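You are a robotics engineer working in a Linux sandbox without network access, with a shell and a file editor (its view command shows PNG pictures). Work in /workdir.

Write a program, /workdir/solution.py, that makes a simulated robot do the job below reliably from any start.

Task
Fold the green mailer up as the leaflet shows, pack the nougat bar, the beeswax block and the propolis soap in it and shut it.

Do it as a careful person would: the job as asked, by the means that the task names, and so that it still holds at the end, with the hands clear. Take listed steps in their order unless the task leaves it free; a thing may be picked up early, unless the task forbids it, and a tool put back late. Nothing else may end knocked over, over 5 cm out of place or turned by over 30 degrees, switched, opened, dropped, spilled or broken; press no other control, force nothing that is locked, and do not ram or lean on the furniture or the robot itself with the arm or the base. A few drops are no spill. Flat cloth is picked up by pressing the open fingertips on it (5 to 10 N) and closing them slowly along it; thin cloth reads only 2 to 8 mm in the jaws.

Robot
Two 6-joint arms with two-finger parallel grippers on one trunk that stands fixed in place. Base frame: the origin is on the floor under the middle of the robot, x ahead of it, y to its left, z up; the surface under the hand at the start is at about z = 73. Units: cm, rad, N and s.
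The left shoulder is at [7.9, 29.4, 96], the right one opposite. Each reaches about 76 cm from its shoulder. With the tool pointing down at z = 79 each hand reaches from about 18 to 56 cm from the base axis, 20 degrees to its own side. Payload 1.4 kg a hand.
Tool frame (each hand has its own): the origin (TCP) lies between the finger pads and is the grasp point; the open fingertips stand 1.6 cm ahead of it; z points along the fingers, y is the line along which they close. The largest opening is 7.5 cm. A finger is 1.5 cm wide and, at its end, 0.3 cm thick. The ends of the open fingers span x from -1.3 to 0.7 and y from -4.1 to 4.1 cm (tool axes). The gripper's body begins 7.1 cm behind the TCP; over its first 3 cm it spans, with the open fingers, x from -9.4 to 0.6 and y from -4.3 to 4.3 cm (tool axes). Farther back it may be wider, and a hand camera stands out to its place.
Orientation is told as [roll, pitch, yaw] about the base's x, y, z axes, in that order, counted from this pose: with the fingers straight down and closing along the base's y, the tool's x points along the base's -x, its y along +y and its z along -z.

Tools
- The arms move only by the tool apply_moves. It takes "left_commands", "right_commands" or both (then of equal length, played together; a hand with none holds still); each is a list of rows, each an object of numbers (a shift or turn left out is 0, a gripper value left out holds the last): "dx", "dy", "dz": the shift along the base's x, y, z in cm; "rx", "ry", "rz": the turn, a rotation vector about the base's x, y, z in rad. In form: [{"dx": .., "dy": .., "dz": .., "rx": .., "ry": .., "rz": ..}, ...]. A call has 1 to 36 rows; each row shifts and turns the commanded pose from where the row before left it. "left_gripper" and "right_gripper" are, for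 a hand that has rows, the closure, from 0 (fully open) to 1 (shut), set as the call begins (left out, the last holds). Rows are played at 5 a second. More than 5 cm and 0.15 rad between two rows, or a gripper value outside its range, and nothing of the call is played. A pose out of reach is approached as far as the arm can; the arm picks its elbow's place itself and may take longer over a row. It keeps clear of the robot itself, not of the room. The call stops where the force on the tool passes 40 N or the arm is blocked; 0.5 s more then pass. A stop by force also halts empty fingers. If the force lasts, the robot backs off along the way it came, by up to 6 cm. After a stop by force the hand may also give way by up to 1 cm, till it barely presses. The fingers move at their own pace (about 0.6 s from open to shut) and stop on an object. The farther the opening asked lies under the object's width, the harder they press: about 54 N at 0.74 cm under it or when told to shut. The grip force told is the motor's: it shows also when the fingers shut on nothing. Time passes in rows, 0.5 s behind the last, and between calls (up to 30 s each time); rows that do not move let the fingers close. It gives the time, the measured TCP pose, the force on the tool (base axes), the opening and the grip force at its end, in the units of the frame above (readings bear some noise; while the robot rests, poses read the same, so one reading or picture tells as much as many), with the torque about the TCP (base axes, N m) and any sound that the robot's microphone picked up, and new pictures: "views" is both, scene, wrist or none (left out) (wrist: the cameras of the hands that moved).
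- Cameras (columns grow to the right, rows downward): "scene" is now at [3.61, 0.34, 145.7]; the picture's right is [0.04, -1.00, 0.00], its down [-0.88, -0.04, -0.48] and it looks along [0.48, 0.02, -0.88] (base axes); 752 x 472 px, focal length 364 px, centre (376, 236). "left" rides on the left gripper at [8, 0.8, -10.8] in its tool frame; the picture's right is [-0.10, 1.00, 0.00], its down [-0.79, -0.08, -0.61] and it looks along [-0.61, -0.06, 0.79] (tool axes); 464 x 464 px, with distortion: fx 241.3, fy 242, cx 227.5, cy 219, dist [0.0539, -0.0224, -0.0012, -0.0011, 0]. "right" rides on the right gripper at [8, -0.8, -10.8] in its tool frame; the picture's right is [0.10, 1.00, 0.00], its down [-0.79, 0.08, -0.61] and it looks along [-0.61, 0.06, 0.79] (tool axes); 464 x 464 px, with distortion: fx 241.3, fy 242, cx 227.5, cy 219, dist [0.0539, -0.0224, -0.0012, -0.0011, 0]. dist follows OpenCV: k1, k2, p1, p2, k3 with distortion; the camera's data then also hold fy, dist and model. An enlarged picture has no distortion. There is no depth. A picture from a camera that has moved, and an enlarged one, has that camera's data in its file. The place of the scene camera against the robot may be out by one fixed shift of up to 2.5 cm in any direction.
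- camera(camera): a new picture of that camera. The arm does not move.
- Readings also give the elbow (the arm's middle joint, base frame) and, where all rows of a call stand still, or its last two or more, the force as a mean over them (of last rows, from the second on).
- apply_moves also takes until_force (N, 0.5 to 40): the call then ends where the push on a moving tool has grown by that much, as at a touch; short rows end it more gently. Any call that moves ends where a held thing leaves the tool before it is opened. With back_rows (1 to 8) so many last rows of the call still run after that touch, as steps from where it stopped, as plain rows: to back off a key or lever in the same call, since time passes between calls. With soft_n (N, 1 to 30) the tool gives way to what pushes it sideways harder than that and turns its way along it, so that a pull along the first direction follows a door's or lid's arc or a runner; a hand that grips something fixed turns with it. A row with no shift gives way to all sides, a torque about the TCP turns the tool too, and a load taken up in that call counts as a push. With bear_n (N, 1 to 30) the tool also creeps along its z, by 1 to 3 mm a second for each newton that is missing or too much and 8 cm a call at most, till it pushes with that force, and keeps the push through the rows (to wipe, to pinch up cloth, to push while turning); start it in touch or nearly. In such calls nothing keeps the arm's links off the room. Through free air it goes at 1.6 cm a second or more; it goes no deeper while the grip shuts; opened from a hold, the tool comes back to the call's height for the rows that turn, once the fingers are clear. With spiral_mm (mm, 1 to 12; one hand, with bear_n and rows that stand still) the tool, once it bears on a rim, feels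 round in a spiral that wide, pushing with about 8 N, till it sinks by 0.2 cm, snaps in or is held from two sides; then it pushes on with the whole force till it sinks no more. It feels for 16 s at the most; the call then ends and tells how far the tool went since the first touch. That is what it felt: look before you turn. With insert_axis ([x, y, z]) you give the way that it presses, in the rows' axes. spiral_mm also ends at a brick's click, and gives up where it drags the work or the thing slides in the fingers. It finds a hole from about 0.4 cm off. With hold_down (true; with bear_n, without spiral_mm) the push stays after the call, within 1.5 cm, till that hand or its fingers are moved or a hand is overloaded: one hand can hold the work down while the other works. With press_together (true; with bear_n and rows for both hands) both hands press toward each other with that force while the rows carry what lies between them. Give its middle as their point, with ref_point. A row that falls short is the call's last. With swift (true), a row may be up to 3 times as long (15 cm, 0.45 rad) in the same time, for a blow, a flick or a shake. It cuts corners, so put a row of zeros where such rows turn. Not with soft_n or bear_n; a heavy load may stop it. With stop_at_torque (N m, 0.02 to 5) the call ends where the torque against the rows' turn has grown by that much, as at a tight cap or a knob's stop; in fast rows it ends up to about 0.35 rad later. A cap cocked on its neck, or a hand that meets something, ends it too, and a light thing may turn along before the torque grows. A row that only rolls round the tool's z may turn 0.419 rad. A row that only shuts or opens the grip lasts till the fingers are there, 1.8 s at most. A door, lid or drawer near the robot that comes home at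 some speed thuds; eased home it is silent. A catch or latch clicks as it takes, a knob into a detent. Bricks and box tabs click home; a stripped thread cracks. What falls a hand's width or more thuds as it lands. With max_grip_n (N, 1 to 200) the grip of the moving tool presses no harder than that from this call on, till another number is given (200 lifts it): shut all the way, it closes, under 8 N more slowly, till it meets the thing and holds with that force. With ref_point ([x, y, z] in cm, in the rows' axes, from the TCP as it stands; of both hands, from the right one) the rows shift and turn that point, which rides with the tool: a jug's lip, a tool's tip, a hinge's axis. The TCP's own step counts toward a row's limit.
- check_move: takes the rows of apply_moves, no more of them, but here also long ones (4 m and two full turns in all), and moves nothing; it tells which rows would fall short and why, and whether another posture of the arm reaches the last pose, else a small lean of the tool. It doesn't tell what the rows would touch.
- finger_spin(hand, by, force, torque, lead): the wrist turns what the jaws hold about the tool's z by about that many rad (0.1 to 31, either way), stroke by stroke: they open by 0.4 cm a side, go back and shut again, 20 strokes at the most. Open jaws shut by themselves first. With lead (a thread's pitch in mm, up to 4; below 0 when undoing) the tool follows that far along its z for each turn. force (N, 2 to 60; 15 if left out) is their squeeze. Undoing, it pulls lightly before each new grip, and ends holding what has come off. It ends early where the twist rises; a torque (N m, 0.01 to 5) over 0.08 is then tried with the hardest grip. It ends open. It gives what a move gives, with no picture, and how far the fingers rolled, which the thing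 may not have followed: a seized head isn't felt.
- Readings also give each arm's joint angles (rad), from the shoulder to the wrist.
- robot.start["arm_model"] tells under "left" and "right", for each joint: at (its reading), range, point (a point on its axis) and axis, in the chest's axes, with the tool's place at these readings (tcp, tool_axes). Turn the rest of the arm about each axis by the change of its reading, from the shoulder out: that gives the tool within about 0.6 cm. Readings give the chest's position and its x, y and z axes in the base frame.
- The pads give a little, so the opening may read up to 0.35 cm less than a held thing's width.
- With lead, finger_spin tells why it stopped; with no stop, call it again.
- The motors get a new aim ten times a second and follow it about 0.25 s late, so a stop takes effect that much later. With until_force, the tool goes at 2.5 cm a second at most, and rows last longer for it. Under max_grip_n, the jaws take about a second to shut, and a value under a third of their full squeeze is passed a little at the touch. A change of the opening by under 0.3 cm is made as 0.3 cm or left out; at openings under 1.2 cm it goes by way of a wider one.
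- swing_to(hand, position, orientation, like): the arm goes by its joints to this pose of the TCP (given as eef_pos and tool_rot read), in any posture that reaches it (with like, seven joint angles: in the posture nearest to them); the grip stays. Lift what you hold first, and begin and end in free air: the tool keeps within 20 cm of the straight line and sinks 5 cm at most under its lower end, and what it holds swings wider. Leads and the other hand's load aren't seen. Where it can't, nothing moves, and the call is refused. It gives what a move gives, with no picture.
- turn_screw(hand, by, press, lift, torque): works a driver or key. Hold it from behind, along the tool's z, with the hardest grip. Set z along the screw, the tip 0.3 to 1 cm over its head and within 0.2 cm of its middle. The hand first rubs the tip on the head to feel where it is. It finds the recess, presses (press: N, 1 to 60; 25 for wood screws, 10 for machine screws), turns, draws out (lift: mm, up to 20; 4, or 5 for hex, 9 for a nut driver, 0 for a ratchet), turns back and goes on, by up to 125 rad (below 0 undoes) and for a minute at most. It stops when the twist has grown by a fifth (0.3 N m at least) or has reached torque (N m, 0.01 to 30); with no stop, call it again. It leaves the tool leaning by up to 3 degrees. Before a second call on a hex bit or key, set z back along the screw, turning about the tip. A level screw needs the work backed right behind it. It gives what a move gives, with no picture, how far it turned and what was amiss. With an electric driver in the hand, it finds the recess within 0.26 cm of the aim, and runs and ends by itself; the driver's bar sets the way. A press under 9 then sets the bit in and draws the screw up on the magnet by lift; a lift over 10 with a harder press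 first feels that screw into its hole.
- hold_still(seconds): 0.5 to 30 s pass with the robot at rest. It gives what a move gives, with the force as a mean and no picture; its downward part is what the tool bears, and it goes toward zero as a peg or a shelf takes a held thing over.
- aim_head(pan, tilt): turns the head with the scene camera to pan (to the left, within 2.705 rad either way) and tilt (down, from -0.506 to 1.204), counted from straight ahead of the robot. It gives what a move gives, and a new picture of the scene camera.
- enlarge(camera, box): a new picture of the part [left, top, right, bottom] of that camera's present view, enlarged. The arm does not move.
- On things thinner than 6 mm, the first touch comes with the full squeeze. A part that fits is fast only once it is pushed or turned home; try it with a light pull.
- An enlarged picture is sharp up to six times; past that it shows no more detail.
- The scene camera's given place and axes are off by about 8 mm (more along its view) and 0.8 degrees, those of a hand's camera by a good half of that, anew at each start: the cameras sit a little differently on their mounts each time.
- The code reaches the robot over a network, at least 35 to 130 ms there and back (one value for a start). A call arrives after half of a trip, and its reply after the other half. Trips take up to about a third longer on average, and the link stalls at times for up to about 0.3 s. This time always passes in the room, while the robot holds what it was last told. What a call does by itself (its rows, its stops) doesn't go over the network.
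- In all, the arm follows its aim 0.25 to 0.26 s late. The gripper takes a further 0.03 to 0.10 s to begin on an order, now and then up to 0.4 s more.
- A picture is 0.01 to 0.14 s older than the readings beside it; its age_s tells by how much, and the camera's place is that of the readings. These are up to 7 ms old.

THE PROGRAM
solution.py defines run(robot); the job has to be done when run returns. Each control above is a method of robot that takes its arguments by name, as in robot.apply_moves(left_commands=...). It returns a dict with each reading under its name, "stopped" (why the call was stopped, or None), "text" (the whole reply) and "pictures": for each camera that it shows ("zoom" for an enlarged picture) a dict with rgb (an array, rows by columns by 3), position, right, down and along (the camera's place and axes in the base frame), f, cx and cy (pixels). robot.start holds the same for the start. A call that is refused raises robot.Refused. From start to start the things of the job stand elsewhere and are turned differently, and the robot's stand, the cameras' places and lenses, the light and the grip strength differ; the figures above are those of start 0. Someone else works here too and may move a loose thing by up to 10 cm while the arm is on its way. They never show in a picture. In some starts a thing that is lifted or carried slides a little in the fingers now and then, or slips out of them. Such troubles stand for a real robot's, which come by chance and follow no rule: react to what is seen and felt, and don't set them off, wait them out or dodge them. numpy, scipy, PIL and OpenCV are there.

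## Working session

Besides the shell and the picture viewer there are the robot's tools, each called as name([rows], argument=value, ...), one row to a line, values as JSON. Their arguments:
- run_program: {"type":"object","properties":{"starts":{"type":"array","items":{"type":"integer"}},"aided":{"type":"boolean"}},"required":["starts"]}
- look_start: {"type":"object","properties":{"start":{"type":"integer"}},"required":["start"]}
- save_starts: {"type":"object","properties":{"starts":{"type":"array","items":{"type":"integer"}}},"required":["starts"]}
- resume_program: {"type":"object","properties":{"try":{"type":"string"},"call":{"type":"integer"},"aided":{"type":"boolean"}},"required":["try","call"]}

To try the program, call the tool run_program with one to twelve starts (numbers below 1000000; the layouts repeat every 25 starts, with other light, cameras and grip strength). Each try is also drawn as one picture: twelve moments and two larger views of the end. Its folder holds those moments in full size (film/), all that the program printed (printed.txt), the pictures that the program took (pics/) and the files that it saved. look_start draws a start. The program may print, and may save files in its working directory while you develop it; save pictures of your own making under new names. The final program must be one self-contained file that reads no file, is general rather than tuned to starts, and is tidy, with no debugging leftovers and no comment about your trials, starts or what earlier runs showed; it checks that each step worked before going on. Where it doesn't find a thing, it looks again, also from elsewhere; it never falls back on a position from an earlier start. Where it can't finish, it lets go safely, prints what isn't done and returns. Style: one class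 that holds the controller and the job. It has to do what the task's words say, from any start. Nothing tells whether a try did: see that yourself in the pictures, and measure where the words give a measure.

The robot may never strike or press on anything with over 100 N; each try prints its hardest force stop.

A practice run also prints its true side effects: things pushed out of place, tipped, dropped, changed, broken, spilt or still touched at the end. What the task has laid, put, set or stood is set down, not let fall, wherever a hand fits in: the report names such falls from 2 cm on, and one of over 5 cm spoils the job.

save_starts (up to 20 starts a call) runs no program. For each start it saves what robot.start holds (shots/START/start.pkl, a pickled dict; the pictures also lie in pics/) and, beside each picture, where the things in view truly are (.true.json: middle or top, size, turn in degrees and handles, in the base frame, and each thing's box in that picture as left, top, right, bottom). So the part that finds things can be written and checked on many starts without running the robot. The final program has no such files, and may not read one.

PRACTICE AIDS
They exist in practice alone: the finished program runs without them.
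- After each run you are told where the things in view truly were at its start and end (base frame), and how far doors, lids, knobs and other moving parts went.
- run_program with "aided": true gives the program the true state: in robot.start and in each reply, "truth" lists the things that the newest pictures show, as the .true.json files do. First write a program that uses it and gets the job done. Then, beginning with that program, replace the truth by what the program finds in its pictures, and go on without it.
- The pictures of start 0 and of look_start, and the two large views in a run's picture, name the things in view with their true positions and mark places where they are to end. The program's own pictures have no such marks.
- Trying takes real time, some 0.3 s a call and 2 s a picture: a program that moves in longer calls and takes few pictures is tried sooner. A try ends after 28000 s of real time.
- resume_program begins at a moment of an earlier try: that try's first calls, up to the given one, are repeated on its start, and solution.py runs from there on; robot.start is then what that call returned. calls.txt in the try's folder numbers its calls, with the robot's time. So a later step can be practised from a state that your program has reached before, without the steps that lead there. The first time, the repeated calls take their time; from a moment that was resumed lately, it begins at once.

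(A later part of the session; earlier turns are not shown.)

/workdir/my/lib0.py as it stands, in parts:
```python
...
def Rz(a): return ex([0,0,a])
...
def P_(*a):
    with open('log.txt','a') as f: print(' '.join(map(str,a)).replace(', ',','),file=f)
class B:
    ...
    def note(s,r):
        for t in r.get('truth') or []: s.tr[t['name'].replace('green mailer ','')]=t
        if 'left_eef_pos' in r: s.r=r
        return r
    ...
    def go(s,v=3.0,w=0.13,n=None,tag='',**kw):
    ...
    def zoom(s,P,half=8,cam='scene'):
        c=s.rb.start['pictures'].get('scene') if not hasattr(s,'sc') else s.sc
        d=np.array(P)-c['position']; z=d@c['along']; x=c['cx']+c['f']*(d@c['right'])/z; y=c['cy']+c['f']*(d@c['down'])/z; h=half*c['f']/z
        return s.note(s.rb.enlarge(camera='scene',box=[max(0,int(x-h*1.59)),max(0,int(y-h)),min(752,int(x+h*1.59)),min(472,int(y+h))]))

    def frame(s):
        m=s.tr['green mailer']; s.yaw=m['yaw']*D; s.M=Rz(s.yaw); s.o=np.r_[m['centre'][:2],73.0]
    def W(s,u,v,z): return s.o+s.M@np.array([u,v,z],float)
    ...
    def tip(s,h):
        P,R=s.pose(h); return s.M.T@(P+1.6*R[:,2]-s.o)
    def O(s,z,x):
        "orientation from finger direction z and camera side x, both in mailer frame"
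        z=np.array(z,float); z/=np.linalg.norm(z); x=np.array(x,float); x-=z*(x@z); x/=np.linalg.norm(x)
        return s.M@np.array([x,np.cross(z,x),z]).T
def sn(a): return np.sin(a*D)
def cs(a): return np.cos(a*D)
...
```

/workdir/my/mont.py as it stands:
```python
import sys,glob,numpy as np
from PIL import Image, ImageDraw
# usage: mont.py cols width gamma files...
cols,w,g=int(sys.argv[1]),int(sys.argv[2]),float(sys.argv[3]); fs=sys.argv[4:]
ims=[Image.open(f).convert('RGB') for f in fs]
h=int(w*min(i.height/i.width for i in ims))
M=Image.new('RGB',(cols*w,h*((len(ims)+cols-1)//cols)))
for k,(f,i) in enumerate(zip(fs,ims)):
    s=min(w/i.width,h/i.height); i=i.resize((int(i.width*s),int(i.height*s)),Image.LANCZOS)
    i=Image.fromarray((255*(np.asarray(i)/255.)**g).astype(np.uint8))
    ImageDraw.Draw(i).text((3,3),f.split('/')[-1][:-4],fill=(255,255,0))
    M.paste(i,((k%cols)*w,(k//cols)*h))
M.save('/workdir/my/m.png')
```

run_program(starts=[10], aided=true)

```text
start 10: the program ran to its end; ended at 35 s after 26 calls; force stops 0; side effects: parcel is still touched; picture: runs/014_start10/film.png
truly, at the start (base frame, cm): green mailer middle [41.4, -1.3, 73.1], turned -98.0 degrees; nougat bar middle [40.6, 29.1, 73.8], turned -138.0 degrees; green mailer inside top [41.8, -1.3, 73.3], turned -98.0 degrees; beeswax block middle [58.7, 29.0, 73.8], turned -22.0 degrees; propolis soap middle [34.1, -27.5, 73.9], turned 160.0 degrees; green mailer right front ear middle [33.2, -10.2, 73.1], turned to -0.0 degrees (shut 90.0, open 0.0); green mailer front wall middle [34.4, -0.3, 73.1], turned to 0.0 degrees (shut 90.0, open 0.0); green mailer left front ear middle [35.9, 9.6, 73.1], turned to -0.0 degrees (shut 90.0, open 0.0);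 green mailer left inner wall middle [43.6, 14.7, 73.1], turned to 0.0 degrees (shut 90.0, open 0.0); green mailer left wall top middle [43.2, 12.1, 73.1], turned to -0.0 degrees (shut 90.0, open 0.0); green mailer right outer wall middle [39.9, -11.9, 73.1], turned to -0.0 degrees (shut 90.0, open 0.0); green mailer left outer wall middle [42.9, 9.4, 73.1], turned to -0.0 degrees (shut 90.0, open 0.0); green mailer right wall top middle [39.5, -14.6, 73.1], turned to -0.0 degrees (shut 90.0, open 0.0); green mailer right inner wall middle [39.2, -17.2, 73.1], turned to 0.0 degrees (shut 90.0, open 0.0); green mailer left back ear middle [49.6, 7.7, 73.1], turned to 0.0 degrees (shut 90.0, open 0.0); green mailer right back ear middle [46.9, -12.1, 73.1], turned to 0.0 degrees (shut 90.0, open 0.0)
truly, at the end (base frame, cm): green mailer middle [41.4, -1.5, 73.1], turned -97.0 degrees; nougat bar middle [40.6, 29.1, 73.8], turned -138.0 degrees; green mailer inside top [41.8, -1.5, 73.3], turned -97.0 degrees; beeswax block middle [58.7, 29.0, 73.8], turned -22.0 degrees; propolis soap middle [34.1, -27.5, 73.9], turned 160.0 degrees; green mailer left outer wall middle [42.8, 9.2, 73.2], turned to 0.0 degrees (shut 90.0, open 0.0); green mailer right lid wing middle [54.2, -12.1, 73.2], turned to 0.0 degrees (shut 90.0, open 0.0); green mailer left front ear middle [35.9, 9.3, 73.2], turned to 0.0 degrees (shut 90.0, open 0.0); green mailer left wall top middle [43.2, 11.9, 73.2], turned to -0.0 degrees (shut 90.0, open 0.0); green mailer right back ear middle [47.0, -12.2, 73.2], turned to 0.3 degrees (shut 90.0, open 0.0); green mailer left back ear middle [49.6, 7.5, 73.2], turned to 0.0 degrees (shut 90.0, open 0.0); green mailer front wall middle [34.5, -0.6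, 73.2], turned to 0.0 degrees (shut 90.0, open 0.0); green mailer left inner wall middle [43.5, 14.5, 73.2], turned to -0.0 degrees (shut 90.0, open 0.0); green mailer back wall middle [48.4, -2.4, 73.1], turned to -0.0 degrees (shut 90.0, open 0.0); green mailer lid middle [55.3, -3.3, 73.1], turned to 0.0 degrees (shut 90.0, open 0.0); green mailer right outer wall middle [40.1, -12.1, 73.2], turned to 0.0 degrees (shut 90.0, open 0.0)
truly, parts that move: green mailer right front ear turns from 90 (shut) to 0 (open) degrees: -0 at the start, -0 to -0 on the way, 0 at the end; green mailer front wall turns from 90 (shut) to 0 (open) degrees: 0 at the start, 0 to 0 on the way, 0 at the end; green mailer left front ear turns from 90 (shut) to 0 (open) degrees: -0 at the start, -0 to -0 on the way, 0 at the end; green mailer left inner wall turns from 90 (shut) to 0 (open) degrees: 0 at the start, 0 to 0 on the way, -0 at the end; green mailer left wall top turns from 90 (shut) to 0 (open) degrees: -0 at the start, -0 to -0 on the way, -0 at the end; green mailer right outer wall turns from 90 (shut) to 0 (open) degrees: -0 at the start, -0 to -0 on the way, 0 at the end; green mailer left outer wall turns from 90 (shut) to 0 (open) degrees: -0 at the start, -0 to -0 on the way, 0 at the end; green mailer right wall top turns from 90 (shut) to 0 (open) degrees: -0 at the start, -0 to -0 on the way, -0 at the end
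```

```bash
cd /workdir; R=$(ls -d runs/* | tail -1); cat $R/log.txt
```

```text
[3.8] down l: [-5.79,-1.22,0.14] e[0.18,-0.21,0.72] F[-2,-2,8]  | M[0.1,0.0,0.1] 0 t0 
right back ear -4 5 (9.70,0.28|0.9,0.15|0) (9.37,0.33|0.6,0.05|0) (9.30,0.43|0.5,0.05|0) (7.48,3.43|0.1,-0.05|0) (10.87,3.64|0.1,-0.03|0)
right front ear -4 5 (10.07,0.33|1.3,0.26|0) (10.09,0.38|1.3,0.16|0) (10.07,0.39|1.3,0.07|0) (7.50,3.26|0.1,-0.16|0) (10.86,3.58|0.0,-0.09|0)
[26.5]  r: [9.58,13.03,3.65] e[0.32,-1.97,0.48] F[2,-2,0]  <right hand out of reach,approached as far as the arm can=row 8 (row 8: the arm can't take that pose from this posture; short by 2.1 cm and 0.0 rad)> | M[0.2,0.0,0.1] 1 t0 
[29.7]  r: [8.29,12.71,0.45] e[0.73,-2.29,0.17] F[0,1,1]  <right hand out of reach,approached as far as the arm can=row 5 (row 5: the arm can't take that pose from this posture; short by 0.5 cm and 0.0 rad)> | M[0.2,0.0,0.1] 1 t0 
[32.4]  r: [8.09,12.69,1.87] e[2.04,-2.32,-1.76] F[1,0,-1]  <right hand out of reach,approached as far as the arm can=row 3 (row 3: the arm can't take that pose from this posture; short by 1.0 cm and 0.0 rad)> | M[0.2,0.0,0.1] 1 t0 
right lid wing -4 5 (8.29,0.45|0.7,0.17|0) (8.29,0.50|0.7,0.07|0) (8.19,0.69|0.6,0.16|0) (8.09,1.87|2.0,-1.76|0) (11.85,1.82|2.2,-1.85|0)
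```

```bash
cd /workdir; cat > my/e3.py <<'EOF'
def run(robot):
    b=B(robot); b.frame()
    RL=b.O([sn(25),0,-cs(25)],[0,-1,0])
    def edge():
        a=[b.tr['right '+n]['now'] for n in ('outer wall','wall top','inner wall')]
        return 4.8*sn(a[0])+0.7*sn(a[0]+a[1])+4.63*sn(sum(a))
    def catch(v,tr,op,F,fast,yaw=0):
        du=(b.M.T@(b.tr['green mailer']['centre']-b.o))[0]
        ue=18.45+du+(0.3 if v==0 else 0)
        RR=b.O([sn(tr),0,-cs(tr)],[-sn(yaw),-cs(yaw),0])
        off=b.M.T@RR[:,1]*op/2
        T=lambda u,z,dv=0: b.T(np.array([u,v+dv,z])+off,RR)
        b.go(right=T(ue+0.5,1.5),right_gripper=1-op/7.5)
        b.go(right=T(ue+0.5,-0.45),v=1)
        z=b.tip('right')[2]-off[2]
        tp=lambda: '(%.2f,%.2f)'%(b.tip('right')[0]-off[0]-ue,b.tip('right')[2]-off[2]-z)
        o=[]
        b.go(right=[T(ue-F-0.5,z-0.1),T(ue-F-0.5,z-0.1,1.6),T(ue-F-0.5,z-0.1,-1.6),T(ue-F,z-0.1)],v=0.8); o.append(tp())
        b.go(right=T(ue-F,z+1.3),n=2 if fast else 10); o.append(tp()); o.append('%.2f'%edge())
        b.go(right=T(ue+1.5,1.5),v=1); o.append('%.2f'%edge())
        P_('v',v,'tr',tr,'op',op,'F',F,'fast',fast,'yaw',yaw,' '.join(o))
    b.go(left=b.T([-3,1.5,3],RL),left_gripper=1,right=b.T([18,0,5],b.O([0,0,-1],[0,-1,0])),right_gripper=1,views='wrist')
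    b.go(left=b.T([-3,1.5,-0.7],RL),v=1,tag='down')
    b.zoom(b.W(14,0,0),7)
    for tr,op in ((0,0),(10,0),(20,0),(-4,4)):
        for F,fast in ((0.7,0),(0.7,1),(1.5,0),(1.5,1)):
            catch(-2.5,tr,op,F,fast)
    for F,fast in ((0.9,0),(0.9,1)):
        catch(0,8,0,F,fast)
        catch(-2.5,0,0,F,fast,60)
        catch(-2.5,8,0,F,fast,60)
EOF
cat my/lib0.py my/e3.py > solution.py
```

```text
(no output)
```

run_program(starts=[10], aided=true)

```text
start 10: the program ran to its end; ended at 183 s after 113 calls; force stops 0; side effects: parcel is still touched; picture: runs/015_start10/film.png
truly, at the start (base frame, cm): green mailer middle [41.4, -1.3, 73.1], turned -98.0 degrees; nougat bar middle [40.6, 29.1, 73.8], turned -138.0 degrees; green mailer inside top [41.8, -1.3, 73.3], turned -98.0 degrees; beeswax block middle [58.7, 29.0, 73.8], turned -22.0 degrees; propolis soap middle [34.1, -27.5, 73.9], turned 160.0 degrees; green mailer right front ear middle [33.2, -10.2, 73.1], turned to -0.0 degrees (shut 90.0, open 0.0); green mailer front wall middle [34.4, -0.3, 73.1], turned to 0.0 degrees (shut 90.0, open 0.0); green mailer left front ear middle [35.9, 9.6, 73.1], turned to -0.0 degrees (shut 90.0, open 0.0); green mailer left inner wall middle [43.6, 14.7, 73.1], turned to 0.0 degrees (shut 90.0, open 0.0); green mailer left wall top middle [43.2, 12.1, 73.1], turned to -0.0 degrees (shut 90.0, open 0.0); green mailer right outer wall middle [39.9, -11.9, 73.1], turned to -0.0 degrees (shut 90.0, open 0.0); green mailer left outer wall middle [42.9, 9.4, 73.1], turned to -0.0 degrees (shut 90.0, open 0.0); green mailer right wall top middle [39.5, -14.6, 73.1], turned to -0.0 degrees (shut 90.0, open 0.0); green mailer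 right inner wall middle [39.2, -17.2, 73.1], turned to 0.0 degrees (shut 90.0, open 0.0); green mailer left back ear middle [49.6, 7.7, 73.1], turned to 0.0 degrees (shut 90.0, open 0.0); green mailer right back ear middle [46.9, -12.1, 73.1], turned to 0.0 degrees (shut 90.0, open 0.0)
truly, at the end (base frame, cm): green mailer middle [41.3, -0.7, 73.1], turned -104.0 degrees; nougat bar middle [40.6, 29.1, 73.8], turned -138.0 degrees; green mailer inside top [41.7, -0.7, 73.3], turned -104.0 degrees; propolis soap middle [34.1, -27.5, 73.9], turned 160.0 degrees; green mailer right inner wall middle [37.5, -16.3, 73.2], turned to -0.3 degrees (shut 90.0, open 0.0); green mailer back wall middle [48.1, -2.3, 73.2], turned to 0.0 degrees (shut 90.0, open 0.0); green mailer right wall top middle [38.1, -13.8, 73.2], turned to -0.1 degrees (shut 90.0, open 0.0); green mailer left outer wall middle [43.8, 9.8, 73.2], turned to 0.1 degrees (shut 90.0, open 0.0); green mailer left back ear middle [50.3, 7.4, 73.2], turned to 0.0 degrees (shut 90.0, open 0.0); green mailer front wall middle [34.5, 1.0, 73.2], turned to 0.0 degrees (shut 90.0, open 0.0); green mailer right outer wall middle [38.7, -11.1, 73.2], turned to 0.2 degrees (shut 90.0, open 0.0); green mailer left wall top middle [44.5, 12.5, 73.2], turned to -0.0 degrees (shut 90.0, open 0.0); green mailer left front ear middle [36.9, 10.7, 73.2], turned to 0.0 degrees (shut 90.0, open 0.0); green mailer right front ear middle [32.2, -8.7, 73.2], turned to 0.0 degrees (shut 90.0, open 0.0); green mailer right back ear middle [45.6, -12.0, 73.2], turned to 0.0 degrees (shut 90.0, open 0.0); green mailer lid middle [54.8, -3.9, 73.2], turned to -0.0 degrees (shut 90.0, open 0.0)
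truly, parts that move: green mailer right front ear turns from 90 (shut) to 0 (open) degrees: -0 at the start, -0 to -0 on the way, 0 at the end; green mailer front wall turns from 90 (shut) to 0 (open) degrees: 0 at the start, 0 to 0 on the way, 0 at the end; green mailer left front ear turns from 90 (shut) to 0 (open) degrees: -0 at the start, -0 to -0 on the way, 0 at the end; green mailer left inner wall turns from 90 (shut) to 0 (open) degrees: 0 at the start, 0 to 0 on the way, -0 at the end; green mailer left wall top turns from 90 (shut) to 0 (open) degrees: -0 at the start, -0 to -0 on the way, -0 at the end; green mailer right outer wall turns from 90 (shut) to 0 (open) degrees: -0 at the start, -0 to 5.2 on the way, 0.2 at the end; green mailer left outer wall turns from 90 (shut) to 0 (open) degrees: -0 at the start, -0 to 0.1 on the way, 0.1 at the end; green mailer right wall top turns from 90 (shut) to 0 (open) degrees: -0 at the start, -0.2 to 3.7 on the way, -0.1 at the end
```

```bash
cd /workdir; R=$(ls -d runs/* | tail -1); cat $R/log.txt
```

```text
[4.0] down l: [-3.08,1.32,0.13] e[-0.1,-0.16,0.82] F[-4,-2,13]  | M[0.0,0.0,0.1] 0 t0 
v -2.5 tr 0 op 0 F 0.7 fast 0 yaw 0 (0.11,0.04) (-0.58,1.16) 0.31 0.31
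v -2.5 tr 0 op 0 F 0.7 fast 1 yaw 0 (0.10,0.00) (-0.20,1.08) 1.25 0.22
v -2.5 tr 0 op 0 F 1.5 fast 0 yaw 0 (-0.16,0.04) (-0.29,1.17) 1.32 0.22
v -2.5 tr 0 op 0 F 1.5 fast 1 yaw 0 (-0.21,0.05) (-0.33,1.12) 1.22 0.22
v -2.5 tr 10 op 0 F 0.7 fast 0 yaw 0 (0.04,0.08) (-0.50,1.22) 0.34 0.34
v -2.5 tr 10 op 0 F 0.7 fast 1 yaw 0 (-0.06,0.03) (-0.35,1.22) 0.30 0.30
v -2.5 tr 10 op 0 F 1.5 fast 0 yaw 0 (-0.33,0.19) (-0.51,1.34) 1.49 0.16
v -2.5 tr 10 op 0 F 1.5 fast 1 yaw 0 (-0.42,0.07) (-0.50,1.26) 1.11 0.27
v -2.5 tr 20 op 0 F 0.7 fast 0 yaw 0 (0.05,0.18) (-0.47,1.23) 0.00 0.00
v -2.5 tr 20 op 0 F 0.7 fast 1 yaw 0 (-0.01,0.09) (-0.42,1.15) 0.11 0.11
v -2.5 tr 20 op 0 F 1.5 fast 0 yaw 0 (-1.07,0.30) (-1.35,1.20) 0.00 0.00
v -2.5 tr 20 op 0 F 1.5 fast 1 yaw 0 (-0.84,0.34) (-1.22,1.10) 0.00 0.00
v -2.5 tr -4 op 4 F 0.7 fast 0 yaw 0 (0.11,0.08) (-0.44,1.12) -0.00 -0.00
v -2.5 tr -4 op 4 F 0.7 fast 1 yaw 0 (0.53,0.12) (-0.41,1.00) -0.01 -0.01
v -2.5 tr -4 op 4 F 1.5 fast 0 yaw 0 (0.39,0.18) (-1.17,1.05) -0.01 -0.01
v -2.5 tr -4 op 4 F 1.5 fast 1 yaw 0 (0.56,0.17) (-1.03,1.03) -0.00 -0.00
v 0 tr 8 op 0 F 0.9 fast 0 yaw 0 (-0.08,0.08) (-0.59,1.08) 0.34 0.33
v -2.5 tr 0 op 0 F 0.9 fast 0 yaw 60 (0.45,0.03) (0.35,0.82) 0.83 0.38
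v -2.5 tr 8 op 0 F 0.9 fast 0 yaw 60 (0.24,0.08) (-0.82,0.89) 0.00 0.00
v 0 tr 8 op 0 F 0.9 fast 1 yaw 0 (-0.15,0.07) (-0.74,1.05) 0.23 0.23
v -2.5 tr 0 op 0 F 0.9 fast 1 yaw 60 (0.24,0.09) (-0.66,1.01) -0.01 -0.01
v -2.5 tr 8 op 0 F 0.9 fast 1 yaw 60 (0.28,0.10) (-0.69,0.92) 0.00 0.00
```

```bash
cd /workdir; cat > my/e3.py <<'EOF'
def run(robot):
    b=B(robot); b.frame()
    RL=b.O([sn(25),0,-cs(25)],[0,-1,0])
    A=lambda: [b.tr['right '+n]['now'] for n in ('outer wall','wall top','inner wall')]
    def edge():
        a=A()
        return 4.8*sn(a[0])+0.7*sn(a[0]+a[1])+4.63*sn(sum(a))
    def catch(v,tr,F):
        ue=18.45
        RR=b.O([sn(tr),0,-cs(tr)],[0,-1,0])
        T=lambda u,z,dv=0: b.T(np.array([u,v+dv,z]),RR)
        b.go(right=T(ue+0.6,1.5))
        b.go(right=T(ue+0.6,-0.45),v=1)
        z=b.tip('right')[2]
        b.go(right=T(ue-F-0.4,z-0.1),v=0.5)
        b.go(right=[T(ue-F,z+0.2),T(ue-F,z+1.3),T(ue-F-0.5,z+2.8)],v=0.4); P_(edge(),A())
        b.go(right=T(ue+1.5,3),v=1); P_(edge(),A())
    b.go(left=b.T([-6,0,3],RL),left_gripper=1,right=b.T([18,0,5],b.O([0,0,-1],[0,-1,0])),right_gripper=1)
    b.go(left=b.T([-6,0,-0.7],RL),v=1,tag='down')
    b.zoom(b.W(14,0,0),7)
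    for k in range(4):
        catch(-2,3,1.5)
        if edge()>0.5: break
    RR=b.O([-sn(40),0,-cs(40)],[0,-1,0])
    def arc(a,r): return b.T([8.3+r*cs(a),0,0.0+r*sn(a)],RR)
    b.go(right=[b.T([20,0,2],RR),b.T([20,0,0.35],RR),b.T([17,0,0.35],RR),b.T([16,0,2],RR),b.T([13,0,2],RR)],v=1); P_(A())
    b.zoom(b.W(14,0,2),7)
    b.go(right=[b.T([20,0,2],RR)],v=2); P_('->',A())
    for a in (45,70,90,110,130):
        b.go(right=[b.T([19,0,0.4],RR),b.T([14,0,0.5],RR)]+[arc(x,4) for x in np.linspace(15,a,8)],v=1.5); h=A()
        if a in (90,130): b.zoom(b.W(10,0,2),7)
        b.go(right=[arc(x,4) for x in np.linspace(a,20,4)]+[b.T([19,0,1],RR)],v=2); P_(h,'->',A())
    for k in range(2): b.note(robot.hold_still(seconds=15)); P_(A())
    b.zoom(b.W(10,0,2),7)
EOF
cat my/lib0.py my/e3.py > solution.py
```

```text
(no output)
```

run_program(starts=[10], aided=true)

```text
start 10: the program ran to its end; ended at 99 s after 41 calls; force stops 1, the hardest at 42 N; side effects: parcel is still touched; picture: runs/016_start10/film.png
truly, at the start (base frame, cm): green mailer middle [41.4, -1.3, 73.1], turned -98.0 degrees; nougat bar middle [40.6, 29.1, 73.8], turned -138.0 degrees; green mailer inside top [41.8, -1.3, 73.3], turned -98.0 degrees; beeswax block middle [58.7, 29.0, 73.8], turned -22.0 degrees; propolis soap middle [34.1, -27.5, 73.9], turned 160.0 degrees; green mailer right front ear middle [33.2, -10.2, 73.1], turned to -0.0 degrees (shut 90.0, open 0.0); green mailer front wall middle [34.4, -0.3, 73.1], turned to 0.0 degrees (shut 90.0, open 0.0); green mailer left front ear middle [35.9, 9.6, 73.1], turned to -0.0 degrees (shut 90.0, open 0.0); green mailer left inner wall middle [43.6, 14.7, 73.1], turned to 0.0 degrees (shut 90.0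, open 0.0); green mailer left wall top middle [43.2, 12.1, 73.1], turned to -0.0 degrees (shut 90.0, open 0.0); green mailer right outer wall middle [39.9, -11.9, 73.1], turned to -0.0 degrees (shut 90.0, open 0.0); green mailer left outer wall middle [42.9, 9.4, 73.1], turned to -0.0 degrees (shut 90.0, open 0.0); green mailer right wall top middle [39.5, -14.6, 73.1], turned to -0.0 degrees (shut 90.0, open 0.0); green mailer right inner wall middle [39.2, -17.2, 73.1], turned to 0.0 degrees (shut 90.0, open 0.0); green mailer left back ear middle [49.6, 7.7, 73.1], turned to 0.0 degrees (shut 90.0, open 0.0); green mailer right back ear middle [46.9, -12.1, 73.1], turned to 0.0 degrees (shut 90.0, open 0.0)
truly, at the end (base frame, cm): green mailer middle [41.5, -0.2, 73.1], turned -98.0 degrees; nougat bar middle [40.6, 29.1, 73.8], turned -138.0 degrees; green mailer inside top [41.9, -0.2, 73.3], turned -98.0 degrees; beeswax block middle [58.7, 29.0, 73.8], turned -22.0 degrees; propolis soap middle [34.1, -27.5, 73.9], turned 160.0 degrees; green mailer left outer wall middle [43.1, 10.5, 73.2], turned to 0.0 degrees (shut 90.0, open 0.0); green mailer right inner wall middle [39.1, -16.1, 73.2], turned to 0.0 degrees (shut 90.0, open 0.0); green mailer right wall top middle [39.5, -13.5, 73.2], turned to -0.0 degrees (shut 90.0, open 0.0); green mailer left wall top middle [43.5, 13.2, 73.2], turned to -0.0 degrees (shut 90.0, open 0.0); green mailer left front ear middle [36.1, 10.7, 73.2], turned to 0.0 degrees (shut 90.0, open 0.0); green mailer left back ear middle [49.8, 8.7, 73.2], turned to 0.0 degrees (shut 90.0, open 0.0); green mailer front wall middle [34.5, 0.9, 73.2], turned to 0.0 degrees (shut 90.0, open 0.0); green mailer back wall middle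 [48.5, -1.2, 73.2], turned to 0.0 degrees (shut 90.0, open 0.0); green mailer left inner wall middle [43.9, 15.8, 73.2], turned to -0.0 degrees (shut 90.0, open 0.0); green mailer right outer wall middle [39.9, -10.8, 73.2], turned to 0.0 degrees (shut 90.0, open 0.0); green mailer right front ear middle [33.2, -9.0, 73.2], turned to 0.0 degrees (shut 90.0, open 0.0)
truly, parts that move: green mailer right front ear turns from 90 (shut) to 0 (open) degrees: -0 at the start, -0 to -0 on the way, 0 at the end; green mailer front wall turns from 90 (shut) to 0 (open) degrees: 0 at the start, 0 to 0 on the way, 0 at the end; green mailer left front ear turns from 90 (shut) to 0 (open) degrees: -0 at the start, -0 to -0 on the way, 0 at the end; green mailer left inner wall turns from 90 (shut) to 0 (open) degrees: 0 at the start, 0 to 0 on the way, -0 at the end; green mailer left wall top turns from 90 (shut) to 0 (open) degrees: -0 at the start, -0 to -0 on the way, -0 at the end; green mailer right outer wall turns from 90 (shut) to 0 (open) degrees: -0 at the start, -0 to 9.8 on the way, 0 at the end; green mailer left outer wall turns from 90 (shut) to 0 (open) degrees: -0 at the start, -0 to 0.1 on the way, 0 at the end; green mailer right wall top turns from 90 (shut) to 0 (open) degrees: -0 at the start, -0.2 to 8.3 on the way, -0 at the end
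```

```bash
cd /workdir; R=$(ls -d runs/* | tail -1); cat $R/log.txt;  python3 my/mont.py 4 400 0.6 $(ls $R/pics/*zoom.png | tail -4)
```

```text
[3.9] down l: [-5.96,-0.18,0.06] e[0.01,-0.16,0.75] F[-4,-3,13]  | M[0.0,0.0,0.1] 0 t0 
2.75156699051178 [8.3,8.1,7.3]
-0.001221729856128816 [0.0,-0.1,0.1]
2.6107783889013416 [8.8,6.7,5.9]
0.05930539260518652 [0.1,0.1,0.4]
2.7565629541222325 [9.8,6.6,5.7]
0.05930539260518652 [0.1,0.1,0.4]
2.817118911624915 [8.5,8.3,7.5]
-0.001221729856128816 [0.0,-0.1,0.1]
[0.0,-0.1,0.1]
-> [0.0,-0.1,0.1]
[0.0,-0.1,0.1] -> [0.0,-0.1,0.1]
[0.0,-0.1,0.1] -> [0.0,-0.1,0.1]
[0.0,-0.1,0.1] -> [0.0,-0.1,0.1]
[0.1,-0.2,0.1] -> [0.1,-0.2,0.1]
[63.4]  r: [17.52,0.17,0.46] e[0.0,0.0,0.0] F[4,2,5]  STOP stopped in row 7 (right hand): the force on the tool passed its limit at 42 N (the readings are from after the stop); the commanded pose is now the measured one <stops so far=1,the hardest at 42 N> <stopped in row 7 (right hand)=the force on the tool passed its limit at 42 N (the readings are from after the stop); the commanded pose is now the measured one> | M[-0.9,-0.0,0.1] 0 t0 
[0.0,-0.1,0.0] -> [0.0,-0.0,0.0]
[0.0,-0.0,0.0]
[0.0,-0.0,0.0]
```

View /workdir/my/m.png

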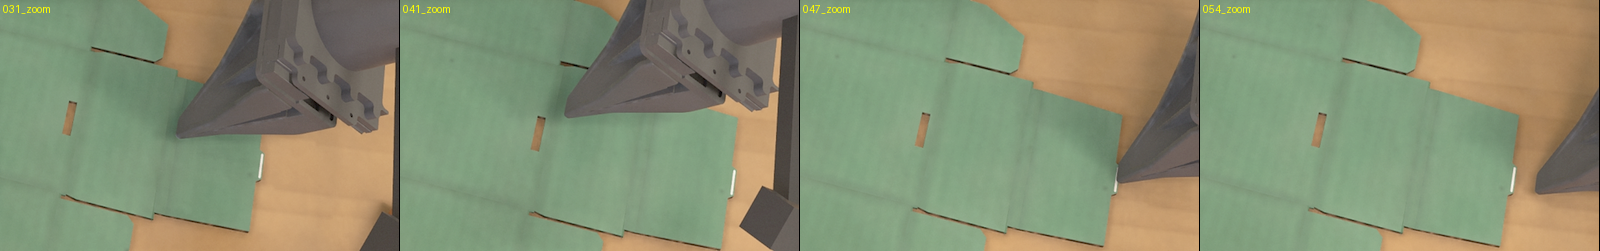

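```bash
cd /workdir; python3 - <<'EOF'
s=open('my/e3.py').read()
s=s.replace("b.go(right=[T(ue-F,z+0.2),T(ue-F,z+1.3),T(ue-F-0.5,z+2.8)],v=0.4)","b.go(right=[T(ue-F,z+0.2),T(ue-F,z+1.3),T(ue-F-0.5,z+2.8),T(ue-F-1.8,z+4.2),T(ue-F-3.5,z+4.9)],v=0.4)")
s=s.replace("b.T([20,0,0.35],RR),b.T([17,0,0.35],RR),b.T([16,0,2],RR),b.T([13,0,2],RR)]","b.T([20,0,0.6],RR),b.T([17.5,0,0.6],RR),b.T([16,0,2],RR),b.T([13,0,3],RR),b.T([11,0,3],RR)]")
s=s.replace("b.T([19,0,0.4],RR),b.T([14,0,0.5],RR)","b.T([19,0,0.7],RR),b.T([14,0,0.7],RR)")
open('my/e3.py','w').write(s)
EOF
cat my/lib0.py my/e3.py > solution.py
```

```text
(no output)
```

run_program(starts=[10], aided=true)

```text
start 10: the program ran to its end; ended at 91 s after 31 calls; force stops 0; side effects: parcel is still touched; picture: runs/017_start10/film.png
truly, at the start (base frame, cm): green mailer middle [41.4, -1.3, 73.1], turned -98.0 degrees; nougat bar middle [40.6, 29.1, 73.8], turned -138.0 degrees; green mailer inside top [41.8, -1.3, 73.3], turned -98.0 degrees; beeswax block middle [58.7, 29.0, 73.8], turned -22.0 degrees; propolis soap middle [34.1, -27.5, 73.9], turned 160.0 degrees; green mailer right front ear middle [33.2, -10.2, 73.1], turned to -0.0 degrees (shut 90.0, open 0.0); green mailer front wall middle [34.4, -0.3, 73.1], turned to 0.0 degrees (shut 90.0, open 0.0); green mailer left front ear middle [35.9, 9.6, 73.1], turned to -0.0 degrees (shut 90.0, open 0.0); green mailer left inner wall middle [43.6, 14.7, 73.1], turned to 0.0 degrees (shut 90.0, open 0.0); green mailer left wall top middle [43.2, 12.1, 73.1], turned to -0.0 degrees (shut 90.0, open 0.0); green mailer right outer wall middle [39.9, -11.9, 73.1], turned to -0.0 degrees (shut 90.0, open 0.0); green mailer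 left outer wall middle [42.9, 9.4, 73.1], turned to -0.0 degrees (shut 90.0, open 0.0); green mailer right wall top middle [39.5, -14.6, 73.1], turned to -0.0 degrees (shut 90.0, open 0.0); green mailer right inner wall middle [39.2, -17.2, 73.1], turned to 0.0 degrees (shut 90.0, open 0.0); green mailer left back ear middle [49.6, 7.7, 73.1], turned to 0.0 degrees (shut 90.0, open 0.0); green mailer right back ear middle [46.9, -12.1, 73.1], turned to 0.0 degrees (shut 90.0, open 0.0)
truly, at the end (base frame, cm): green mailer middle [41.4, -1.2, 73.1], turned -98.0 degrees; nougat bar middle [40.6, 29.1, 73.8], turned -138.0 degrees; green mailer inside top [41.8, -1.3, 73.3], turned -98.0 degrees; beeswax block middle [58.7, 29.0, 73.8], turned -22.0 degrees; propolis soap middle [34.1, -27.5, 73.9], turned 160.0 degrees; green mailer left outer wall middle [42.9, 9.4, 73.2], turned to 0.0 degrees (shut 90.0, open 0.0); green mailer left wall top middle [43.3, 12.1, 73.2], turned to -0.0 degrees (shut 90.0, open 0.0); green mailer left front ear middle [36.0, 9.7, 73.2], turned to 0.0 degrees (shut 90.0, open 0.0); green mailer left back ear middle [49.6, 7.7, 73.2], turned to 0.0 degrees (shut 90.0, open 0.0); green mailer left inner wall middle [43.7, 14.8, 73.2], turned to -0.0 degrees (shut 90.0, open 0.0); green mailer front wall middle [34.4, -0.2, 73.2], turned to 0.0 degrees (shut 90.0, open 0.0); green mailer back wall middle [48.4, -2.2, 73.2], turned to 0.0 degrees (shut 90.0, open 0.0); green mailer right wall top middle [39.9, -11.4, 77.9], turned to 31.3 degrees (shut 90.0, open 0.0); green mailer right outer wall middle [40.0, -10.5, 75.3], turned to 64.9 degrees (shut 90.0, open 0.0); green mailer right inner wall middle [39.9, -11.1, 80.5], turned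 to 1.4 degrees (shut 90.0, open 0.0); green mailer right back ear middle [46.7, -12.1, 73.2], turned to 0.0 degrees (shut 90.0, open 0.0)
truly, parts that move: green mailer right front ear turns from 90 (shut) to 0 (open) degrees: -0 at the start, -0 to -0 on the way, 0 at the end; green mailer front wall turns from 90 (shut) to 0 (open) degrees: 0 at the start, 0 to 0 on the way, 0 at the end; green mailer left front ear turns from 90 (shut) to 0 (open) degrees: -0 at the start, -0 to -0 on the way, 0 at the end; green mailer left inner wall turns from 90 (shut) to 0 (open) degrees: 0 at the start, 0 to 0 on the way, -0 at the end; green mailer left wall top turns from 90 (shut) to 0 (open) degrees: -0 at the start, -0 to -0 on the way, -0 at the end; green mailer right outer wall turns from 90 (shut) to 0 (open) degrees: -0 at the start, -0 to 129.4 on the way, 64.9 at the end; green mailer left outer wall turns from 90 (shut) to 0 (open) degrees: -0 at the start, -0 to -0 on the way, 0 at the end; green mailer right wall top turns from 90 (shut) to 0 (open) degrees: -0 at the start, -0.5 to 65.7 on the way, 31.3 at the end
```

```bash
cd /workdir; R=$(ls -d runs/* | tail -1); cat $R/log.txt;  python3 my/mont.py 4 400 0.6 $(ls $R/pics/*zoom.png | tail -4)
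```

```text
[3.9] down l: [-5.96,-0.18,0.06] e[0.01,-0.16,0.75] F[-4,-3,13]  | M[0.0,0.0,0.1] 0 t0 
0.001483511034723571 [0.5,-0.5,-0.5]
0.001483511034723571 [0.5,-0.5,-0.5]
5.11556940981931 [0.6,59.7,14.0]
2.633245994048681 [0.8,27.2,0.9]
[13.1,62.8,2.1]
-> [3.8,31.2,1.4]
[24.7,43.7,4.0] -> [8.5,31.3,1.4]
[56.5,31.3,1.4] -> [25.1,31.4,1.4]
[82.0,31.3,1.4] -> [38.8,31.3,1.4]
[108.5,31.3,1.4] -> [52.7,31.3,1.4]
[129.4,31.3,1.4] -> [64.9,31.3,1.4]
[64.9,31.3,1.4]
[64.9,31.3,1.4]
```

View /workdir/my/m.png

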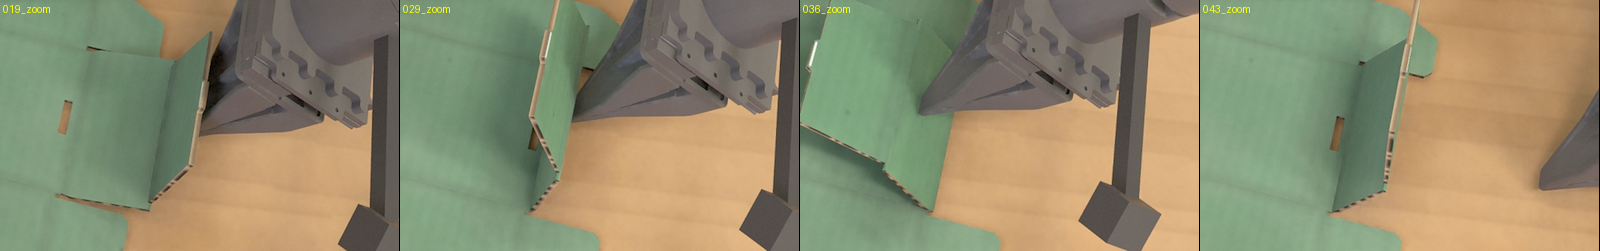

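```bash
cd /workdir
cat > my/e5.py <<'EOF'
def run(robot):
    b=B(robot); b.yaw=-98*D; b.M=Rz(b.yaw); b.o=np.array([41.4,-1.3,73]); b.sc=dict(b.rb.camera(camera='scene')['pictures']['scene'])
    b.cmd['left']=(b.cmd['left'][0]-[0,0,0.7],b.cmd['left'][1])
    A=lambda: [b.tr['right '+n]['now'] for n in ('outer wall','wall top','inner wall')]
    RR=b.O([-sn(30),0,-cs(30)],[0,-1,0])
    def arc(a,r): return b.T([8.3+r*cs(a),0,0.0+r*sn(a)],RR)
    b.go(left=b.T([-7,0,2],b.cmd['left'][1]));b.go(left=b.T([-7,0,-0.7],b.cmd['left'][1]))
    b.zoom(b.W(8,0,2),10)
    for a in (150,165,178,190):
        b.go(right=[b.T([14,0,1.5],RR)]+[arc(x,4) for x in np.linspace(45,a,8)],v=1.5,tag='f'); h=A()
        if a in (150,190): b.zoom(b.W(6,0,2),7)
        b.go(right=[arc(x,4) for x in np.linspace(a,40,5)]+[b.T([16,0,2],RR)],v=2); P_(h,'->',A())
    b.zoom(b.W(8,0,2),10)
    RV=b.O([0,0,-1],[0,-1,0])
    b.go(right=[b.T([16,0,14],RV),b.T([3,0,14],RV),b.T([3,0,8],RV)],tag='behind')
    for a in (60,30,5):
        b.go(right=[b.T([8.3+7*cs(x),0,7*sn(x)+0.3],RV) for x in np.linspace(110,a,6)],v=1.5,tag='back'); h=A()
        if a==5: b.zoom(b.W(10,0,2),7)
        b.go(right=[b.T([8.3+7*cs(x),0,7*sn(x)+0.3],RV) for x in np.linspace(a,125,6)],v=2); P_(h,'->',A())
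EOF
cat my/lib0.py my/e5.py > solution.py
```

```text
(no output)
```

resume_program(try="runs/017_start10", call=28, aided=true)

```text
start 10: the program ran to its end; ended at 104 s after 23 calls; force stops 1, the hardest at 48 N; side effects: parcel is still touched; picture: runs/018_start10/film.png
truly, at the start (base frame, cm): green mailer middle [41.4, -1.3, 73.1], turned -98.0 degrees; nougat bar middle [40.6, 29.1, 73.8], turned -138.0 degrees; green mailer inside top [41.8, -1.3, 73.3], turned -98.0 degrees; beeswax block middle [58.7, 29.0, 73.8], turned -22.0 degrees; propolis soap middle [34.1, -27.5, 73.9], turned 160.0 degrees; green mailer right front ear middle [33.2, -10.2, 73.1], turned to -0.0 degrees (shut 90.0, open 0.0); green mailer front wall middle [34.4, -0.3, 73.1], turned to 0.0 degrees (shut 90.0, open 0.0); green mailer left front ear middle [35.9, 9.6, 73.1], turned to -0.0 degrees (shut 90.0, open 0.0); green mailer left inner wall middle [43.6, 14.7, 73.1], turned to 0.0 degrees (shut 90.0, open 0.0); green mailer left wall top middle [43.2, 12.1, 73.1], turned to -0.0 degrees (shut 90.0, open 0.0); green mailer right outer wall middle [39.9, -11.9, 73.1], turned to -0.0 degrees (shut 90.0, open 0.0); green mailer left outer wall middle [42.9, 9.4, 73.1], turned to -0.0 degrees (shut 90.0, open 0.0); green mailer right wall top middle [39.5, -14.6, 73.1], turned to -0.0 degrees (shut 90.0, open 0.0); green mailer right inner wall middle [39.2, -17.2, 73.1], turned to 0.0 degrees (shut 90.0, open 0.0); green mailer left back ear middle [49.6, 7.7, 73.1], turned to 0.0 degrees (shut 90.0, open 0.0); green mailer right back ear middle [46.9, -12.1, 73.1], turned to 0.0 degrees (shut 90.0, open 0.0)
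truly, at the end (base frame, cm): green mailer middle [42.1, 1.6, 73.1], turned -100.0 degrees; nougat bar middle [40.6, 29.1, 73.8], turned -138.0 degrees; green mailer inside top [42.5, 1.5, 73.3], turned -100.0 degrees; beeswax block middle [58.7, 29.0, 73.8], turned -22.0 degrees; propolis soap middle [34.1, -27.5, 73.9], turned 160.0 degrees; green mailer left outer wall middle [43.9, 12.2, 73.2], turned to 0.1 degrees (shut 90.0, open 0.0); green mailer right outer wall middle [40.4, -8.8, 74.1], turned to 23.2 degrees (shut 90.0, open 0.0); green mailer right wall top middle [40.0, -11.3, 75.3], turned to 21.9 degrees (shut 90.0, open 0.0); green mailer right inner wall middle [39.6, -13.1, 77.1], turned to -1.5 degrees (shut 90.0, open 0.0); green mailer front wall middle [35.2, 2.7, 73.2], turned to 0.0 degrees (shut 90.0, open 0.0); green mailer left front ear middle [37.0, 12.5, 73.2], turned to 0.0 degrees (shut 90.0, open 0.0); green mailer left wall top middle [44.4, 14.9, 73.2], turned to -0.0 degrees (shut 90.0, open 0.0); green mailer back wall middle [49.1, 0.4, 73.2], turned to 0.0 degrees (shut 90.0, open 0.0); green mailer left back ear middle [50.6, 10.2, 73.2], turned to 0.1 degrees (shut 90.0, open 0.0); green mailer right back ear middle [47.3, -9.4, 73.2], turned to 0.0 degrees (shut 90.0, open 0.0); green mailer right front ear middle [33.7, -7.1, 73.2], turned to 0.1 degrees (shut 90.0, open 0.0)
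truly, parts that move: green mailer right front ear turns from 90 (shut) to 0 (open) degrees: -0 at the start, -0 to 0.1 on the way, 0.1 at the end; green mailer front wall turns from 90 (shut) to 0 (open) degrees: 0 at the start, 0 to 0 on the way, 0 at the end; green mailer left front ear turns from 90 (shut) to 0 (open) degrees: -0 at the start, -0 to -0 on the way, 0 at the end; green mailer left inner wall turns from 90 (shut) to 0 (open) degrees: 0 at the start, 0 to 0 on the way, -0 at the end; green mailer left wall top turns from 90 (shut) to 0 (open) degrees: -0 at the start, -0 to -0 on the way, -0 at the end; green mailer right outer wall turns from 90 (shut) to 0 (open) degrees: -0 at the start, -0 to 142.5 on the way, 23.2 at the end; green mailer left outer wall turns from 90 (shut) to 0 (open) degrees: -0 at the start, -0 to 0.1 on the way, 0.1 at the end; green mailer right wall top turns from 90 (shut) to 0 (open) degrees: -0 at the start, -0.5 to 65.7 on the way, 21.9 at the end
```

```bash
cd /workdir; R=$(ls -d runs/* | tail -1); cat $R/log.txt;  python3 my/mont.py 4 400 0.6 $(ls $R/pics/*zoom.png | tail -4)
```

```text
[64.7] f r: [5.33,-0.11,2.47] e[0.5,-0.09,0.47] F[9,-2,12]  | M[-0.1,-0.0,0.1] 0 t0 riw=1 row=141 rwt=31
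[141.2,31.3,1.4] -> [72.0,31.3,1.4]
[69.9] f r: [5.05,-0.21,2.36] e[0.63,-0.15,1.31] F[18,0,30]  | M[-0.1,-0.0,0.1] 0 t0 riw=1 row=142 rwt=31
[142.5,31.3,1.4] -> [77.0,31.3,1.4]
[76.0] f r: [5.36,-0.53,2.43] e[0.0,0.0,0.0] F[2,-3,4]  STOP stopped in row 12 (right hand): the force on the tool passed its limit at 48 N (the readings are from after the stop); the commanded pose is now the measured one <stops so far=1,the hardest at 48 N> <stopped in row 12 (right hand)=the force on the tool passed its limit at 48 N (the readings are from after the stop); the commanded pose is now the measured one> | M[-0.6,-0.3,0.1] -1 t0 riw=1 row=139 rwt=31
[138.9,31.2,1.3] -> [79.6,31.1,1.3]
[82.2] f r: [4.1,-0.02,0.73] e[-0.21,-0.0,1.4] F[16,3,31]  <stops so far=1,the hardest at 48 N> | M[-3.1,0.3,0.1] -2 t0 riw=1 row=141 rwt=31
[141.2,30.9,1.2] -> [81.0,30.9,1.2]
[88.3] behind r: [2.85,0.39,8.02] e[-0.15,0.36,0.02] F[-2,3,0]  <stops so far=1,the hardest at 48 N> | M[-3.1,0.3,0.1] -2 t0 riw=1 row=81 rwt=31
[90.5] back r: [11.57,0.29,6.07] e[-0.23,0.26,-0.29] F[-2,3,0]  <stops so far=1,the hardest at 48 N> | M[-3.0,0.3,0.1] -2 t0 riw=-1 row=31 rwt=21
[30.8,20.7,-1.3] -> [56.4,23.1,-1.3]
[95.2] back r: [14.12,0.39,3.72] e[-0.24,0.35,-0.08] F[-1,1,0]  <stops so far=1,the hardest at 48 N> | M[-3.0,0.3,0.1] -2 t0 riw=-2 row=11 rwt=19
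[11.1,19.3,-1.7] -> [35.5,23.0,-1.5]
[101.0] back r: [15.01,0.44,0.69] e[-0.27,0.4,-0.22] F[1,-2,2]  <stops so far=1,the hardest at 48 N> | M[-3.0,0.3,0.1] -2 t0 riw=-4 rwt=9
[-0.0,8.7,-4.2] -> [23.2,21.9,-1.5]
```

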